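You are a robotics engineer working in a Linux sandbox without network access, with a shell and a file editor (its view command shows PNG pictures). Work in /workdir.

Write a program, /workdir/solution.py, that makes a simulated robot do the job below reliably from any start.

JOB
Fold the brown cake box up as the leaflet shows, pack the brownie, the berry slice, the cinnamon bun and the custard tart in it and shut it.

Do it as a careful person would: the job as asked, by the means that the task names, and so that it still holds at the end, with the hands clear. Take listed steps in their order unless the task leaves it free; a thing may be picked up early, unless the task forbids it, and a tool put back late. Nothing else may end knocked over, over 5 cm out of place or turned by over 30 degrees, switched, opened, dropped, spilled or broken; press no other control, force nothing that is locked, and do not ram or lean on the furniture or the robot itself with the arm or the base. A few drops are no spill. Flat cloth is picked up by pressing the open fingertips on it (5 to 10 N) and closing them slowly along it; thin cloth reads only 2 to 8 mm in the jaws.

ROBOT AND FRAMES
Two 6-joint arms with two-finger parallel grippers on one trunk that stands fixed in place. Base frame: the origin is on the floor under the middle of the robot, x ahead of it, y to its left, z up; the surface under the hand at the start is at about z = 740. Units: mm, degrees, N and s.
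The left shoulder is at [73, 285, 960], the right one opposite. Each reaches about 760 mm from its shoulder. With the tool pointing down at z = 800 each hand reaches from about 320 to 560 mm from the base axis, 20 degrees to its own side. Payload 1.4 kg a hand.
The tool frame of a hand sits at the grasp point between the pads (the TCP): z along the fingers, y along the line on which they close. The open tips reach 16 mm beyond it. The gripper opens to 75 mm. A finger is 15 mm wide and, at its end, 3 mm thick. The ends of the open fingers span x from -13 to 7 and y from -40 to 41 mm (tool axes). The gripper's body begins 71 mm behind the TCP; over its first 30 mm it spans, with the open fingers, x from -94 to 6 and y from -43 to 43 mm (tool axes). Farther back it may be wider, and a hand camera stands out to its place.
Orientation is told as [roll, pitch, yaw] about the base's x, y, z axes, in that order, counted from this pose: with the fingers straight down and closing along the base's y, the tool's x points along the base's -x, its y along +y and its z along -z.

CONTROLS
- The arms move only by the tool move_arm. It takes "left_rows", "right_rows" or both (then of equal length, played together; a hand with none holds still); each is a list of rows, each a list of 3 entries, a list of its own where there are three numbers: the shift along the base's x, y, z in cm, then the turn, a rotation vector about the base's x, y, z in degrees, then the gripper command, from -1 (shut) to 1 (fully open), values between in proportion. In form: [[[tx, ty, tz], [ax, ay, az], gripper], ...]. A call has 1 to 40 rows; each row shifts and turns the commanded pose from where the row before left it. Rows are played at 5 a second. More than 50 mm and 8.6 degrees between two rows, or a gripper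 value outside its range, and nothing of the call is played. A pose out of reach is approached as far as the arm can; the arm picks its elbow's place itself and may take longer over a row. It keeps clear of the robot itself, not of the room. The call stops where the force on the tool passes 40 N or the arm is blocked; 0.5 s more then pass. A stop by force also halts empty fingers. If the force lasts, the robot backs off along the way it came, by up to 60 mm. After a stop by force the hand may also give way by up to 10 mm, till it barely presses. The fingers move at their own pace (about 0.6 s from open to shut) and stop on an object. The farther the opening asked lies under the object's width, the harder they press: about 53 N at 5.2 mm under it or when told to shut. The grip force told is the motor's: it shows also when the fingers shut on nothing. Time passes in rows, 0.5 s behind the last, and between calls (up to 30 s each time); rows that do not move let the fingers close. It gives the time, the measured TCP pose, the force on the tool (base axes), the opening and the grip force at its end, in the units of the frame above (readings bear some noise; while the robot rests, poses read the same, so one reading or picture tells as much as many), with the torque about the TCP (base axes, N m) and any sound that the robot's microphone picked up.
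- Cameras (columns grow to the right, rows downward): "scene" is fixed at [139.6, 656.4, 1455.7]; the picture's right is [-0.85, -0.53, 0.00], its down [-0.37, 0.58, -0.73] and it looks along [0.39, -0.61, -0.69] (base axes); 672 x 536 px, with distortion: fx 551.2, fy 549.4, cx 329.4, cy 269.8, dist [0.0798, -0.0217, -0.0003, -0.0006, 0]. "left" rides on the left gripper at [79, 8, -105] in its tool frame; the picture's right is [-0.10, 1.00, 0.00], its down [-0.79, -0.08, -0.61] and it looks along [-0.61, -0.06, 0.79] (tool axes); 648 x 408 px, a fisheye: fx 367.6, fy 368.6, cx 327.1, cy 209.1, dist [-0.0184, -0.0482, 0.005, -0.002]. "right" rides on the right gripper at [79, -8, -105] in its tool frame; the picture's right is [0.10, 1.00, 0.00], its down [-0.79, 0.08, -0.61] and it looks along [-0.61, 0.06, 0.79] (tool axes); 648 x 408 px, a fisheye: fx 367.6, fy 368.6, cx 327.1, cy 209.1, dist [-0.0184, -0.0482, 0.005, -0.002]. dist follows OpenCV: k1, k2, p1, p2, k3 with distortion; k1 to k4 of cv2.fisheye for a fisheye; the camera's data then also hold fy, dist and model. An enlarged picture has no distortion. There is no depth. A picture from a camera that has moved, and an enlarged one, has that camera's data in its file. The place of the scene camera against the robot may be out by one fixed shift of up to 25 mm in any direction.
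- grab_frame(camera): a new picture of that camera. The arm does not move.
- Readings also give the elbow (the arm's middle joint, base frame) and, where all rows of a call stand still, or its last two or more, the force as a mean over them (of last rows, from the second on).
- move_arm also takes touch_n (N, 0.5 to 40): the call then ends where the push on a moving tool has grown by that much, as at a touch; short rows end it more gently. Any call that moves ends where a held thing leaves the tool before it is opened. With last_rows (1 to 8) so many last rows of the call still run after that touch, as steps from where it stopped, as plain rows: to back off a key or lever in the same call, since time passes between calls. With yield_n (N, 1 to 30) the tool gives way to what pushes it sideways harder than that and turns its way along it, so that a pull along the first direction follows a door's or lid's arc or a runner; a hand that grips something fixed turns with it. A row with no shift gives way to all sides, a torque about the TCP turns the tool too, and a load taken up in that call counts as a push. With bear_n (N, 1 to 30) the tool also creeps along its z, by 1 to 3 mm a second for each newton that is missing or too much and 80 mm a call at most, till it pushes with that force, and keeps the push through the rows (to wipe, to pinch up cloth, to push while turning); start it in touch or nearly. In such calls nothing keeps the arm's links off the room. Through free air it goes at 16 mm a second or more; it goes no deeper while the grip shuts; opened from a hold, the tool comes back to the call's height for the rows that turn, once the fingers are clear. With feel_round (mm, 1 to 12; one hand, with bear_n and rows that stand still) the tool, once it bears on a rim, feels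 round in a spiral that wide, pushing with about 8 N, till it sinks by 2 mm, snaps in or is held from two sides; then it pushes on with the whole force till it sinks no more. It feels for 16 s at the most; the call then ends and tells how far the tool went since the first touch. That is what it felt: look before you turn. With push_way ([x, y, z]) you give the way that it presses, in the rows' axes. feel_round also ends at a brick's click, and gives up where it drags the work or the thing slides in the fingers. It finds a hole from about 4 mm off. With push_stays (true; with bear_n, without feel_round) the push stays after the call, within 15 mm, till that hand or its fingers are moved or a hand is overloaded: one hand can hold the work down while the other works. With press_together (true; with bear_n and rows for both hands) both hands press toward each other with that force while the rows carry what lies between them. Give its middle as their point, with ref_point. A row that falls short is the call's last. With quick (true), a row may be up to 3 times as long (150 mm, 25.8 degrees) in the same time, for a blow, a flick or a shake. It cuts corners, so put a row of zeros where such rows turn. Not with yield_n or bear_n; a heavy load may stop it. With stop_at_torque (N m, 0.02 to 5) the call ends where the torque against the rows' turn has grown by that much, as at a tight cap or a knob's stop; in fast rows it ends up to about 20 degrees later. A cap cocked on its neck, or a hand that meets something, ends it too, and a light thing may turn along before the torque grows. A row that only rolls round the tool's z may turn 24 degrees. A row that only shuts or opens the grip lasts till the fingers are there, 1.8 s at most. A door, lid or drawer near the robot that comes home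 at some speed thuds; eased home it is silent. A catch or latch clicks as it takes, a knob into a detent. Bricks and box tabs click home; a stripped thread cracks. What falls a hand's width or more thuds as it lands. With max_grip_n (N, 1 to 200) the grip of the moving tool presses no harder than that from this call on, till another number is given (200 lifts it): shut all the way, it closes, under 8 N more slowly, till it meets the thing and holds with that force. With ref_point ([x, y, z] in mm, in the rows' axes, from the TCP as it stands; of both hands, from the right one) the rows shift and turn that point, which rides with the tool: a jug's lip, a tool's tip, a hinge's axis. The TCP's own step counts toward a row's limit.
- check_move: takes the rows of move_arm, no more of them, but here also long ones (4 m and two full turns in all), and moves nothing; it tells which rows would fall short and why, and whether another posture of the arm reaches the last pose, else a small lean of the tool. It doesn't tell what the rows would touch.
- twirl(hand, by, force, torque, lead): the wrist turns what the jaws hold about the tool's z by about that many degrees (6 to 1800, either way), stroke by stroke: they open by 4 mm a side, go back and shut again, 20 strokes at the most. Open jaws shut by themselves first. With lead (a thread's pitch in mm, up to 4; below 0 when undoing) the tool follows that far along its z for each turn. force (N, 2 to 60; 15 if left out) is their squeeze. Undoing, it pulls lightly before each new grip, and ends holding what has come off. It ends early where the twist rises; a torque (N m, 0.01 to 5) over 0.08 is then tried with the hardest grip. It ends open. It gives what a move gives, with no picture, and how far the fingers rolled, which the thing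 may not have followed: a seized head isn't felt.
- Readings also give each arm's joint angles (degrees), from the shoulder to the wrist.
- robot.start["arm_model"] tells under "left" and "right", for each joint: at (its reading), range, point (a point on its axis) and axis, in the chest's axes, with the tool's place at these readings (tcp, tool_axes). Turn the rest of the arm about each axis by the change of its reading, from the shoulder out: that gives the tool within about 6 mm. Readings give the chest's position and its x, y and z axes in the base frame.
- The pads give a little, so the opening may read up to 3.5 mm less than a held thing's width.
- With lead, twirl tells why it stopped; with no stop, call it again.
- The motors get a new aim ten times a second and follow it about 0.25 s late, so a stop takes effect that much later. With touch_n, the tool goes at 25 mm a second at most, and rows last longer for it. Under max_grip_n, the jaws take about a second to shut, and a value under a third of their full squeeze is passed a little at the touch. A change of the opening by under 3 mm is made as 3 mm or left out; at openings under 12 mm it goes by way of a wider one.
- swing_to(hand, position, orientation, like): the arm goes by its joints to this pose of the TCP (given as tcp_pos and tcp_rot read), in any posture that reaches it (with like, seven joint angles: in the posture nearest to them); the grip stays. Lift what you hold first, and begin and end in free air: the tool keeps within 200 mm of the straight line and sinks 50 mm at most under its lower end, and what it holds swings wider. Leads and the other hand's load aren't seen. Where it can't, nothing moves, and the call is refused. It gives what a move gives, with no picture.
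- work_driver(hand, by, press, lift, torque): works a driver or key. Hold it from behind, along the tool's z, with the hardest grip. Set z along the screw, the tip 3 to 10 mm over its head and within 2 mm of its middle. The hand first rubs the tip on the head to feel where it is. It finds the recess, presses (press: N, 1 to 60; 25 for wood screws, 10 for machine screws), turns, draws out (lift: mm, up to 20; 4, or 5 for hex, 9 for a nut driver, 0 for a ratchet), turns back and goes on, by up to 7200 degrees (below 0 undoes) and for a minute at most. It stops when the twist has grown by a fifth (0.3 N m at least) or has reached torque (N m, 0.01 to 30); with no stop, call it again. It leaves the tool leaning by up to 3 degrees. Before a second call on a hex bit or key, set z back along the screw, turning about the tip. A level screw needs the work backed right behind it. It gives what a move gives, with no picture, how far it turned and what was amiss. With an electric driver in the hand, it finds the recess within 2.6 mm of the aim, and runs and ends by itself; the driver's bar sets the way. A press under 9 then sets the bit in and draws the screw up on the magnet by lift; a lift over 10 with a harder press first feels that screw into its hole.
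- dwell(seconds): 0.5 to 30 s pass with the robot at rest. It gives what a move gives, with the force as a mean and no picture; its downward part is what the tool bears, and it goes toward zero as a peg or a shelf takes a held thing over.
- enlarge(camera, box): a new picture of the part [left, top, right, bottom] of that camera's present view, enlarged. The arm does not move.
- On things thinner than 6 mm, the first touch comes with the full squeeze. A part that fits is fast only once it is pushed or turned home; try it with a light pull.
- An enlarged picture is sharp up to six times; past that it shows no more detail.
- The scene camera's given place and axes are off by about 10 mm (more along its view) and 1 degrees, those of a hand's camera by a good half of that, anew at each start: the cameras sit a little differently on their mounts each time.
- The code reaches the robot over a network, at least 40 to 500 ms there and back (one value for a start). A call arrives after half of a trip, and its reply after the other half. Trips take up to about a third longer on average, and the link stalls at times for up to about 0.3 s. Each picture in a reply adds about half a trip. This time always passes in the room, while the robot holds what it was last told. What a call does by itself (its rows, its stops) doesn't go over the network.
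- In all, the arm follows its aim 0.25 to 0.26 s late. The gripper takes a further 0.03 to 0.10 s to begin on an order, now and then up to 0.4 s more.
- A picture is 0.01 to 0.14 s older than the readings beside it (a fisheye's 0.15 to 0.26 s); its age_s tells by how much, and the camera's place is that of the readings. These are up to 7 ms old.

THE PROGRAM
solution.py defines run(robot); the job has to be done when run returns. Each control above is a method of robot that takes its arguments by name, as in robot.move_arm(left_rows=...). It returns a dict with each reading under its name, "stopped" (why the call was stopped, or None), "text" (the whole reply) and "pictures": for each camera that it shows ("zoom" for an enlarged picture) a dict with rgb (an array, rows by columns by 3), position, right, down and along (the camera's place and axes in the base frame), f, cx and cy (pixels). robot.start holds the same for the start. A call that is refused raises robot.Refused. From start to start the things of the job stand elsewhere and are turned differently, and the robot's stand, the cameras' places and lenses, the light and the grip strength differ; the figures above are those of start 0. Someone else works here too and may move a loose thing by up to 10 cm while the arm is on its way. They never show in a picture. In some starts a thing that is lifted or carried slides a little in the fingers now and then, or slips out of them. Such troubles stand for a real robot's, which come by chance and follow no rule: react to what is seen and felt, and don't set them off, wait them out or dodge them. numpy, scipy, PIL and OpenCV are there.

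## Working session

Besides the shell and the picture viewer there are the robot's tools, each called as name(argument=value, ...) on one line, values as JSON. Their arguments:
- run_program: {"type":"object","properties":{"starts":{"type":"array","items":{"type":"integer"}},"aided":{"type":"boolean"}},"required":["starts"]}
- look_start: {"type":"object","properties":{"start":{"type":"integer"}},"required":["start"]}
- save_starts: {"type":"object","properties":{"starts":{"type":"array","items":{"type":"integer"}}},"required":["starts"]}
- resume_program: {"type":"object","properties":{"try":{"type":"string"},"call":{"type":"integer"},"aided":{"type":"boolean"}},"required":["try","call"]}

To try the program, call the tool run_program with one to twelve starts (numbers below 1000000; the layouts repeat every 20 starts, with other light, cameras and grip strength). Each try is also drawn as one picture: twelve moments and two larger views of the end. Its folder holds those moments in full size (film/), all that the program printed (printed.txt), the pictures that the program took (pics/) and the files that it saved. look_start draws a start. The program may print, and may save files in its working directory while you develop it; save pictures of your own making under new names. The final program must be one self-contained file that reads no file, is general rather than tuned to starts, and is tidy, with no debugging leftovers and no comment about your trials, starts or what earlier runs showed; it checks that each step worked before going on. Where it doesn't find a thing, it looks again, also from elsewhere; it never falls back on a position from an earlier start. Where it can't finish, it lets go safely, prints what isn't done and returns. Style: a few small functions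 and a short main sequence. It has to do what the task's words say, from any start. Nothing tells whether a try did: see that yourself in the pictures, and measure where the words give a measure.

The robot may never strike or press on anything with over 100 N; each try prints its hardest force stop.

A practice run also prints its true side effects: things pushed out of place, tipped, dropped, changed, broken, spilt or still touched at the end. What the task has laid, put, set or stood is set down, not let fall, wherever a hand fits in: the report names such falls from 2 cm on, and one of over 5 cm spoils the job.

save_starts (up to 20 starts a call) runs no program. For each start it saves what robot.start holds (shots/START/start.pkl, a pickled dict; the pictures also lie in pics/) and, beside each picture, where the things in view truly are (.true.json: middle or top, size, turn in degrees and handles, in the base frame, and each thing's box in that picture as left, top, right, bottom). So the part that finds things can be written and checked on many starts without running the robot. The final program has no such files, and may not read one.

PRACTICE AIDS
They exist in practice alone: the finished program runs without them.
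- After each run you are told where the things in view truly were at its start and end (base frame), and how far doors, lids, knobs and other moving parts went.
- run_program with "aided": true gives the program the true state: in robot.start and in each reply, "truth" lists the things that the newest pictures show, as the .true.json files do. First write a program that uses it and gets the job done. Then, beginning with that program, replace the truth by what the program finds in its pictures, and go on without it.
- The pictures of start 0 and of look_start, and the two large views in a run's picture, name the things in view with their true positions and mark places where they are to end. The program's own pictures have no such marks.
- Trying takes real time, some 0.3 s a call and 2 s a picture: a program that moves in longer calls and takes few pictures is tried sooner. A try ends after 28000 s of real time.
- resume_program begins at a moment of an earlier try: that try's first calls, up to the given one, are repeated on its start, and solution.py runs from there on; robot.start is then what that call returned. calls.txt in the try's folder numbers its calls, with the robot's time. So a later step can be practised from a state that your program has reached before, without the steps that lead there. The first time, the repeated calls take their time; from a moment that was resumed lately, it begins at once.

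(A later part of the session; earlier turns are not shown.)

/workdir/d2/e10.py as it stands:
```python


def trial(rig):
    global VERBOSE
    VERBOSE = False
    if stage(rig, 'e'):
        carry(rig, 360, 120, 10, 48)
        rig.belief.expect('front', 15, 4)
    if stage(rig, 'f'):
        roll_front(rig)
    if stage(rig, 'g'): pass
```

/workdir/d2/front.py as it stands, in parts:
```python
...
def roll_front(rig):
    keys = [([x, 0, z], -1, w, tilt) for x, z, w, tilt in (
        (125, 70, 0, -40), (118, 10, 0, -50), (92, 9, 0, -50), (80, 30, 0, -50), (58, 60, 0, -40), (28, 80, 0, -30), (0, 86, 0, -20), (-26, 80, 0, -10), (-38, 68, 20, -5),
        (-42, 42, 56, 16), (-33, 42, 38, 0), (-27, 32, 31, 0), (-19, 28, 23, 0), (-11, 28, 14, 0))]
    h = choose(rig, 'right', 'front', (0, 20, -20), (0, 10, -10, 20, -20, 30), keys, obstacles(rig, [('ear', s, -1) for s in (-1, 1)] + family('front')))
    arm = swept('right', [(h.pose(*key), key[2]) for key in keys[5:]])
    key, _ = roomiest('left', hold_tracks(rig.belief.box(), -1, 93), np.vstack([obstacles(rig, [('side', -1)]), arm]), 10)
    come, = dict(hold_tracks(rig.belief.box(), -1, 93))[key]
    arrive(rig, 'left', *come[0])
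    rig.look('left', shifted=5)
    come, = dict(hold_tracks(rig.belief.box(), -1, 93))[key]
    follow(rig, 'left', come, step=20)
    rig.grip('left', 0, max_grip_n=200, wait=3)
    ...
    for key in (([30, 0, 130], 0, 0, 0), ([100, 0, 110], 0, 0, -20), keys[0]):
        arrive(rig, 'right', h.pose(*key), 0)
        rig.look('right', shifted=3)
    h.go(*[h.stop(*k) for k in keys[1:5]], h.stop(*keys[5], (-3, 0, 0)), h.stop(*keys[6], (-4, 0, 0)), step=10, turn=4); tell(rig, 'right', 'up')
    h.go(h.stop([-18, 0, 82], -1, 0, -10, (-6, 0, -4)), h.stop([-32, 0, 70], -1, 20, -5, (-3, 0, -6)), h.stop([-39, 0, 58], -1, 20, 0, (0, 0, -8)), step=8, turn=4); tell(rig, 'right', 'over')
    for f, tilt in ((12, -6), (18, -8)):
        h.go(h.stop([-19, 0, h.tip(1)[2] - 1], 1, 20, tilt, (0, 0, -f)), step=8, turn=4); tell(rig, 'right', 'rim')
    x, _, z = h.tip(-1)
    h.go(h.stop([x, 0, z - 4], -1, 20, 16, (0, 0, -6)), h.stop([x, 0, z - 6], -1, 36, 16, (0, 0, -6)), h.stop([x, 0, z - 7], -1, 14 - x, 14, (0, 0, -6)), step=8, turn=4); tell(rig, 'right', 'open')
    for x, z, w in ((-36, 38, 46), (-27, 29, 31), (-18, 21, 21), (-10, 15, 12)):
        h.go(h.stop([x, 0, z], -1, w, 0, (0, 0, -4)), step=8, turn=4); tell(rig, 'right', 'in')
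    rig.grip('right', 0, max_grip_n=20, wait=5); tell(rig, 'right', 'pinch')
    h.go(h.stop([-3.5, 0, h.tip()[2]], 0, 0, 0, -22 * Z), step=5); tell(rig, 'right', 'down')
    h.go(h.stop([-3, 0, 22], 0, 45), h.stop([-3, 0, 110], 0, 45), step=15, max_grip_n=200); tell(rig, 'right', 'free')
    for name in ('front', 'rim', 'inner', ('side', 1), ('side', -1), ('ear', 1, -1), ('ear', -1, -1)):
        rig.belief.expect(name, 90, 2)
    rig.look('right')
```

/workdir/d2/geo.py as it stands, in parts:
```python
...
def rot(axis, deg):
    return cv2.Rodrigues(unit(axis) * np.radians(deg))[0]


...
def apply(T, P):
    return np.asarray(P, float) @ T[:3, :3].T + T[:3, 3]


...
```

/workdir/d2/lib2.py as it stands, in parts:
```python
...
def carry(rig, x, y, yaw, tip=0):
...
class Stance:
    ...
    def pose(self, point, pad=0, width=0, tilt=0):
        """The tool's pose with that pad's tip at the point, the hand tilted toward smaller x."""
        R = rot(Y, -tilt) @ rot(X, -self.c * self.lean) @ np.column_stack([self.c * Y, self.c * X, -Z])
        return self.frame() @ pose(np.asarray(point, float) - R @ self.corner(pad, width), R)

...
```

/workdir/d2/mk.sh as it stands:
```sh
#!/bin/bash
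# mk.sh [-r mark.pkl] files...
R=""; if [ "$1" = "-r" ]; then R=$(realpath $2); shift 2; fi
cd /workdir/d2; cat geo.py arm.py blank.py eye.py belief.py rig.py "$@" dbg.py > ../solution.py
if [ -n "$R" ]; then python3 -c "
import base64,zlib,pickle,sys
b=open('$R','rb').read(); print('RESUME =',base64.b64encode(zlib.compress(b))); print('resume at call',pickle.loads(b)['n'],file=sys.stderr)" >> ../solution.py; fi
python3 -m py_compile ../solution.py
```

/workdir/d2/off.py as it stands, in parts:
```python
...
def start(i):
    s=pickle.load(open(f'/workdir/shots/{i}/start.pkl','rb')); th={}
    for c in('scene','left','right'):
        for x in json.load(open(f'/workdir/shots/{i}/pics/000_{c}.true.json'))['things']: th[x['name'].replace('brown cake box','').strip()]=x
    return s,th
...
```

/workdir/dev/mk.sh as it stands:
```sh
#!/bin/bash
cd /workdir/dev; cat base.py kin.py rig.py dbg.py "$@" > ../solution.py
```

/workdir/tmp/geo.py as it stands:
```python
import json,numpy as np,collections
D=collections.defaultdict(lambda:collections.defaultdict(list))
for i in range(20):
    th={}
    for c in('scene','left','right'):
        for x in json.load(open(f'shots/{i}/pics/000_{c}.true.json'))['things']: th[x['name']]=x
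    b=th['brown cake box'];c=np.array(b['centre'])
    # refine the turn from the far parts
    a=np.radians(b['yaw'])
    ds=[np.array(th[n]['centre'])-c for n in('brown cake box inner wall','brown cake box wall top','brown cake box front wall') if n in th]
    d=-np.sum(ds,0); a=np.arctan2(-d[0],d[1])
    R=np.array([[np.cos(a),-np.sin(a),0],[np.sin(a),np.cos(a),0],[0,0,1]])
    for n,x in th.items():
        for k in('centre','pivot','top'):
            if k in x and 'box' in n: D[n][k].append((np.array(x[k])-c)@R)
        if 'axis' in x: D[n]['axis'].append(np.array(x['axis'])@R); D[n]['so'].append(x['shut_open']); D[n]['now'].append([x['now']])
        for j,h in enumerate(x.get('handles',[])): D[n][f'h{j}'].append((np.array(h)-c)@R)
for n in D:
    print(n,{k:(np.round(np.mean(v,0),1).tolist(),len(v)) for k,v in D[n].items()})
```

```bash
cd /workdir; cat tmp/t5.py; python3 tmp/t5.py; python3 - <<'EOF'
exec(open('/workdir/d2/off.py').read())
for i in range(20):
    s,th=start(i)
    t=th.get('serving slate')
    if not t: print(i,'none'); continue
    c=apply(pose(t['centre'],rot(Z,t['yaw'])),[[a*85,b*95,0] for a in(-1,1) for b in(-1,1)])
    k=np.argsort(-c[:,1])[:2]
    print(i,th['']['centre'][:2],th['']['yaw'],'slate',t['centre'][:2],'left corners',c[k,:2].round().tolist())
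EOF
```

```text
import os; os.environ['MODS']='geo arm blank'
exec(open('d2/off.py').read())
ims=[]
xs=np.arange(860,60,-2.6); ys=np.arange(740,-480,-2.6)
G=np.stack(np.meshgrid(xs,ys,indexing='ij'),-1); G=np.concatenate([G,np.full(G.shape[:2]+(1,),740)],-1)
for i in range(20):
    s,th=start(i); pic=s['pictures']['scene']
    P=apply(inv(camera_pose(pic)),G); uv=project(pic,P)
    im=sample(pic['rgb'],uv); im[(uv<0).any(-1)|(uv[...,0]>671)|(uv[...,1]>535)]=0
    im=np.ascontiguousarray(im)
    px=lambda p:(int((740-p[1])/2.6),int((860-p[0])/2.6))
    for x in range(200,900,100): cv2.line(im,px((x,740)),px((x,700)),(255,255,0),1)
    cv2.line(im,px((400,740)),px((400,-480)),(255,255,0),1); cv2.line(im,px((60,0)),px((860,0)),(255,255,0),1)
    b=th['']; B=pose(b['centre'],rot(Z,b['yaw']))
    for n,p in PANELS.items():
        cv2.polylines(im,[np.array([px(apply(B,[*q,0])) for q in p[3]])],True,(255,0,0),1)
    b=th.get('serving slate')
    if b:
        B=pose(b['centre'],rot(Z,b['yaw'])); cv2.polylines(im,[np.array([px(apply(B,[u*85,v*95,0])) for u,v in((1,1),(1,-1),(-1,-1),(-1,1))])],True,(0,255,0),1)
    cv2.putText(im,str(i),(5,20),0,.7,(255,255,255),2); ims.append(im)
sheet(ims,4,'tmp/a.png')
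0 [326.0, 50.0] -36.0 slate [428.0, -240.0] left corners [[474.0, -121.0], [305.0, -207.0]]
1 none
2 none
3 [283.0, -35.0] -13.0 slate [439.0, -311.0] left corners [[459.0, -185.0], [312.0, -305.0]]
4 [300.0, 149.0] 22.0 slate [459.0, -143.0] left corners [[384.0, -40.0], [553.0, -57.0]]
5 none
6 [374.0, 293.0] -22.0 slate [413.0, -87.0] left corners [[355.0, 26.0], [532.0, -42.0]]
7 none
8 none
9 [364.0, 199.0] 18.0 slate [377.0, -296.0] left corners [[421.0, -176.0], [253.0, -266.0]]
10 none
11 [282.0, 141.0] -10.0 slate [298.0, -213.0] left corners [[305.0, -86.0], [425.0, -206.0]]
12 [398.0, 190.0] -8.0 slate [462.0, -183.0] left corners [[378.0, -87.0], [567.0, -110.0]]
13 none
14 none
15 none
16 [338.0, 130.0] -20.0 slate [354.0, -290.0] left corners [[419.0, -181.0], [252.0, -213.0]]
17 none
18 none
19 none
```

View /workdir/tmp/a.png

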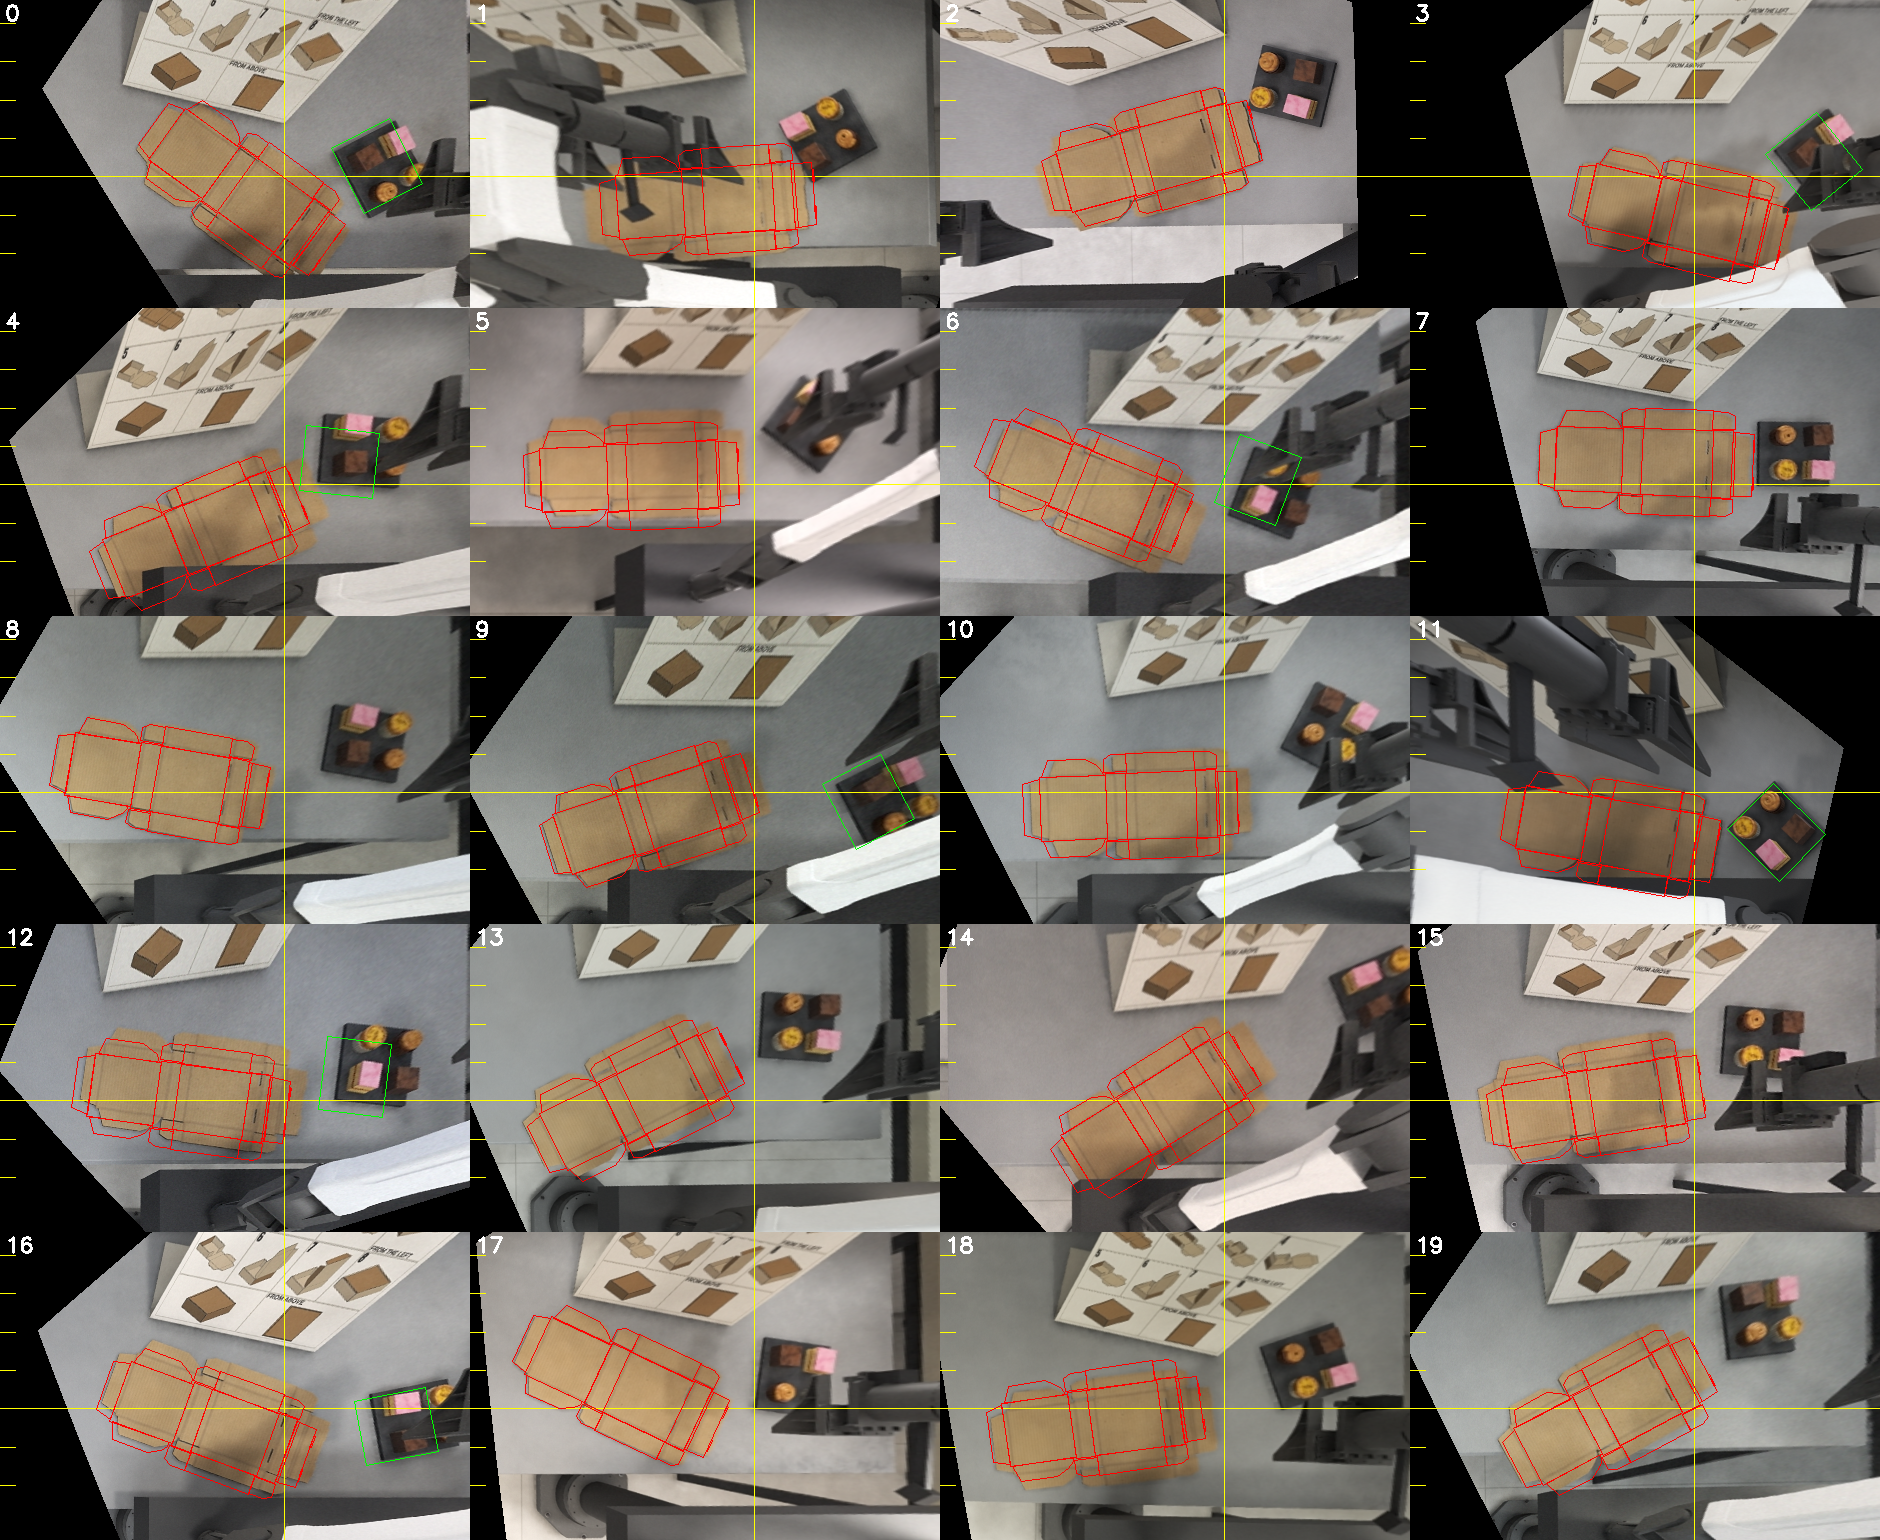

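```bash
cd /workdir
python3 - <<'EOF'
s=open('d2/front.py').read()
s=s.replace("(-42, 42, 56, 16)","(-42, 42, 56, 12)").replace("-1, 20, 16, (","-1, 20, 12, (").replace("-1, 36, 16, (","-1, 36, 12, (").replace("14 - x, 14,","14 - x, 12,")
s=s.replace("(0, 20, -20), (0, 10, -10, 20, -20, 30)","(25,), (0, 10, 15, 20)")
open('d2/front.py','w').write(s)
s=open('d2/e10.py').read()
s=s.replace("carry(rig, 360, 120, 10, 48)","carry(rig, 335, 125, 8, 44)")
open('d2/e10.py','w').write(s)
EOF
d2/mk.sh -r runs/041_start30/mark_e.pkl lib2.py lib3.py front.py e10.py
```

```text
resume at call 265
```

resume_program(try="runs/041_start30", call=265, aided=true)

```text
start 30: the program ran to its end; ended at 520 s after 41 calls; force stops 0; side effects: cake box left side is still touched; picture: runs/048_start30/film.png
truly, at the start (base frame, mm): brown cake box middle [368.0, 164.0, 741.0], turned 2.0 degrees; brownie middle [612.0, -214.0, 759.0], turned -116.0 degrees; brown cake box inside top [368.0, 166.0, 743.0], turned 2.0 degrees; berry slice middle [570.0, -293.0, 759.0], turned -122.0 degrees; cinnamon bun middle [529.0, -170.0, 761.0], turned -99.0 degrees; custard tart middle [488.0, -248.0, 759.0], turned -119.0 degrees; brown cake box front wall middle [372.0, 47.0, 741.0], turned to -0.0 degrees (shut 90.0, open 0.0); brown cake box left front ear middle [260.0, 43.0, 741.0], turned to -0.0 degrees (shut 90.0, open 0.0); brown cake box wall top middle [373.0, 18.0, 741.0], turned to -0.0 degrees (shut 90.0, open 0.0); brown cake box left side middle [256.0, 160.0, 741.0], turned to 0.0 degrees (shut 90.0, open 0.0); brown cake box inner wall middle [374.0, -10.0, 741.0], turned to -0.0 degrees (shut 90.0, open 0.0); brown cake box right front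 ear middle [484.0, 51.0, 741.0], turned to -0.0 degrees (shut 90.0, open 0.0); brown cake box right side middle [480.0, 168.0, 741.0], turned to 0.0 degrees (shut 90.0, open 0.0); brown cake box back wall middle [364.0, 282.0, 741.0], turned to -0.0 degrees (shut 90.0, open 0.0); brown cake box left back ear middle [252.0, 277.0, 741.0], turned to 0.0 degrees (shut 90.0, open 0.0); brown cake box right back ear middle [476.0, 285.0, 741.0], turned to 0.0 degrees (shut 90.0, open 0.0)
truly, at the end (base frame, mm): brown cake box middle [352.0, 123.0, 741.0], turned 7.0 degrees; brownie middle [612.0, -214.0, 759.0], turned -116.0 degrees; brown cake box inside top [352.0, 125.0, 743.0], turned 7.0 degrees; berry slice middle [570.0, -293.0, 759.0], turned -122.0 degrees; cinnamon bun middle [529.0, -170.0, 761.0], turned -99.0 degrees; custard tart middle [488.0, -248.0, 759.0], turned -119.0 degrees; brown cake box left side middle [267.0, 113.0, 767.0], turned to 91.7 degrees (shut 90.0, open 0.0); brown cake box inner wall middle [365.0, 21.0, 803.0], turned to 48.1 degrees (shut 90.0, open 0.0); brown cake box left back ear middle [285.0, 207.0, 766.0], turned to 84.3 degrees (shut 90.0, open 0.0); brown cake box wall top middle [367.0, 0.0, 784.0], turned to 45.1 degrees (shut 90.0, open 0.0); brown cake box front wall middle [365.0, 16.0, 761.0], turned to 50.3 degrees (shut 90.0, open 0.0); brown cake box right front ear middle [422.0, 40.0, 769.0], turned to 83.9 degrees (shut 90.0, open 0.0); brown cake box left front ear middle [307.0, 28.0, 766.0], turned to 88.5 degrees (shut 90.0, open 0.0); brown cake box back wall middle [339.0, 240.0, 741.0], turned to 0.0 degrees (shut 90.0, open 0.0); brown cake box right side middle [440.0, 134.0, 767.0], turned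 to 86.0 degrees (shut 90.0, open 0.0); brown cake box right back ear middle [401.0, 226.0, 769.0], turned to 74.7 degrees (shut 90.0, open 0.0)
truly, parts that move: brown cake box front wall turns from 90 (shut) to 0 (open) degrees: -0 at the start, -0 to 90.5 on the way, 50.3 at the end; brown cake box left front ear turns from 90 (shut) to 0 (open) degrees: -0 at the start, -0 to 90.1 on the way, 88.5 at the end; brown cake box wall top turns from 90 (shut) to 0 (open) degrees: -0 at the start, -0 to 87.2 on the way, 45.1 at the end; brown cake box left side turns from 90 (shut) to 0 (open) degrees: 0 at the start, 0 to 91.9 on the way, 91.7 at the end; brown cake box inner wall turns from 90 (shut) to 0 (open) degrees: -0 at the start, -0 to 87.5 on the way, 48.1 at the end; brown cake box right front ear turns from 90 (shut) to 0 (open) degrees: -0 at the start, -0 to 97.9 on the way, 83.9 at the end; brown cake box right side turns from 90 (shut) to 0 (open) degrees: 0 at the start, 0 to 88.9 on the way, 86 at the end; brown cake box back wall turns from 90 (shut) to 0 (open) degrees: -0 at the start, -2.3 to 0.1 on the way, 0 at the end
== mark e call 265 447s T[401 256 742 6.0 ear-+=84 side-=82 ear++=75 side+=86 ear--=84 ear+-=81]
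  plan left room 36 (-20, -1, -25, 1)
  pinch [-86. -27.  26.] w2.3/29 F [-0.  1. -1.] T[407 254 741 5.0 side-=86]
  tip [-156. -190.   65.] w2.1/55 F [ 1. -1. -8.] T[351 98 804 7.0 tilt43 back=-2 front=44]
  tip [-156. -155.   26.] w2.1/55 F [  1.   1. -16.] T[347 124 741 8.0 back=0 front=18]
carried B[335 125 738.8 8.0 side-=80 ear--=84 ear-+=86 side+=87 ear+-=82 ear++=78] T[347 124 742 8.0 side-=82]
== mark f call 277 477s T[347 124 742 8.0 ]
  plan right room 34 (25, -1, 15)
  plan left room 17 (50, 20, 1)
  hold [-83.  22.  28.] w2.3/55 F [  3.  -3. -16.] T[352 124 741 7.0 side-=91 front=10]
  up [ 31. -86.  89.] w0.0/42 F [ 0.  2. -0.] T[353 124 741 7.0 side+=82 ear--=90 ear+-=89 rim=7 inner=6 front=86]
  over [ 31. -61.  57.] w20.0/0 F [-2. -1. -6.] T[353 124 741 7.0 side+=85 ear+-=98 rim=66 inner=19 front=90]
  rim [ 31. -63.  55.] w20.0/0 F [ -1.  -0. -15.] T[353 124 741 7.0 rim=68 inner=16]
  rim [ 30. -64.  53.] w19.8/0 F [  1.   1. -21.] T[352 124 741 7.0 rim=71]
  open [ 31. -71.  46.] w52.0/1 F [-2. -3. -3.] T[353 124 741 7.0 side+=87 ear+-=93 rim=74 inner=37]
  in [ 32. -72.  36.] w46.0/1 F [-2. -2. -3.] T[353 124 741 7.0 inner=45]
  in [ 31. -74.  31.] w31.3/1 F [-0. -0. -7.] T[353 124 741 7.0 inner=59]
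  in [ 31. -80.  22.] w19.1/2 F [ 1. -2. -4.] T[353 124 741 7.0 ear+-=90 rim=87 inner=75]
  in [ 31. -81.  20.] w15.6/30 F [  2.   1. -14.] T[353 124 741 7.0 rim=81 inner=86]
  pinch [ 30. -81.  20.] w15.6/22 F [  1.  -0. -16.] T[353 124 741 7.0 ]
  down [ 28. -83.  17.] w15.4/21 F [  1.   1. -24.] T[353 124 741 7.0 ]
  free [ 29. -86. 107.] w45.5/0 F [-1.  1.  1.] T[352 123 741 7.0 ear+-=84 rim=45 inner=48 front=50]
== mark g call 306 520s T[352 123 741 7.0 ]
```

```bash
cd /workdir; ls; ls d2 runs | head -100; wc -l d2/*.py; cat d2/mk.sh
```

```text
__pycache__
d2
dev
pics
runs
shots
solution.py
start0
tmp
d2:
arm.py
belief.py
blank.py
dbg.py
e1.py
e10.py
e2.py
e3.py
e4.py
e5.py
e6.py
e7.py
e8.py
e9.py
eye.py
front.py
geo.py
lib.py
lib2.py
lib3.py
lib_old.py
mk.sh
off.py
rig.py

runs:
002_start0
003_start2
004_start1
005_start1
006_start3
007_start3
008_start3
009_start3
010_start8
011_start10
012_start1
012_start21
013_start23
013_start3
014_start23
015_start23
016_start23
017_start23
018_start23
019_start21
020_start21
021_start21
022_start21
023_start30
024_start30
025_start30
026_start21
027_start30
028_start30
029_start30
030_start30
031_start30
032_start30
033_start30
034_start30
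035_start30
036_start30
037_start30
038_start30
039_start30
040_start30
041_start30
042_start30
043_start30
044_start30
045_start30
046_start30
047_start30
048_start30
   87 d2/arm.py
  105 d2/belief.py
  104 d2/blank.py
   73 d2/dbg.py
   47 d2/e1.py
   11 d2/e10.py
   52 d2/e2.py
   14 d2/e3.py
   29 d2/e4.py
   13 d2/e5.py
   37 d2/e6.py
   14 d2/e7.py
   28 d2/e8.py
   67 d2/e9.py
   88 d2/eye.py
   52 d2/front.py
   98 d2/geo.py
  222 d2/lib.py
  313 d2/lib2.py
   55 d2/lib3.py
  121 d2/lib_old.py
   25 d2/off.py
  135 d2/rig.py
 1790 total
#!/bin/bash
# mk.sh [-r mark.pkl] files...
R=""; if [ "$1" = "-r" ]; then R=$(realpath $2); shift 2; fi
cd /workdir/d2; cat geo.py arm.py blank.py eye.py belief.py rig.py "$@" dbg.py > ../solution.py
if [ -n "$R" ]; then python3 -c "
import base64,zlib,pickle,sys
b=open('$R','rb').read(); print('RESUME =',base64.b64encode(zlib.compress(b))); print('resume at call',pickle.loads(b)['n'],file=sys.stderr)" >> ../solution.py; fi
python3 -m py_compile ../solution.py
```

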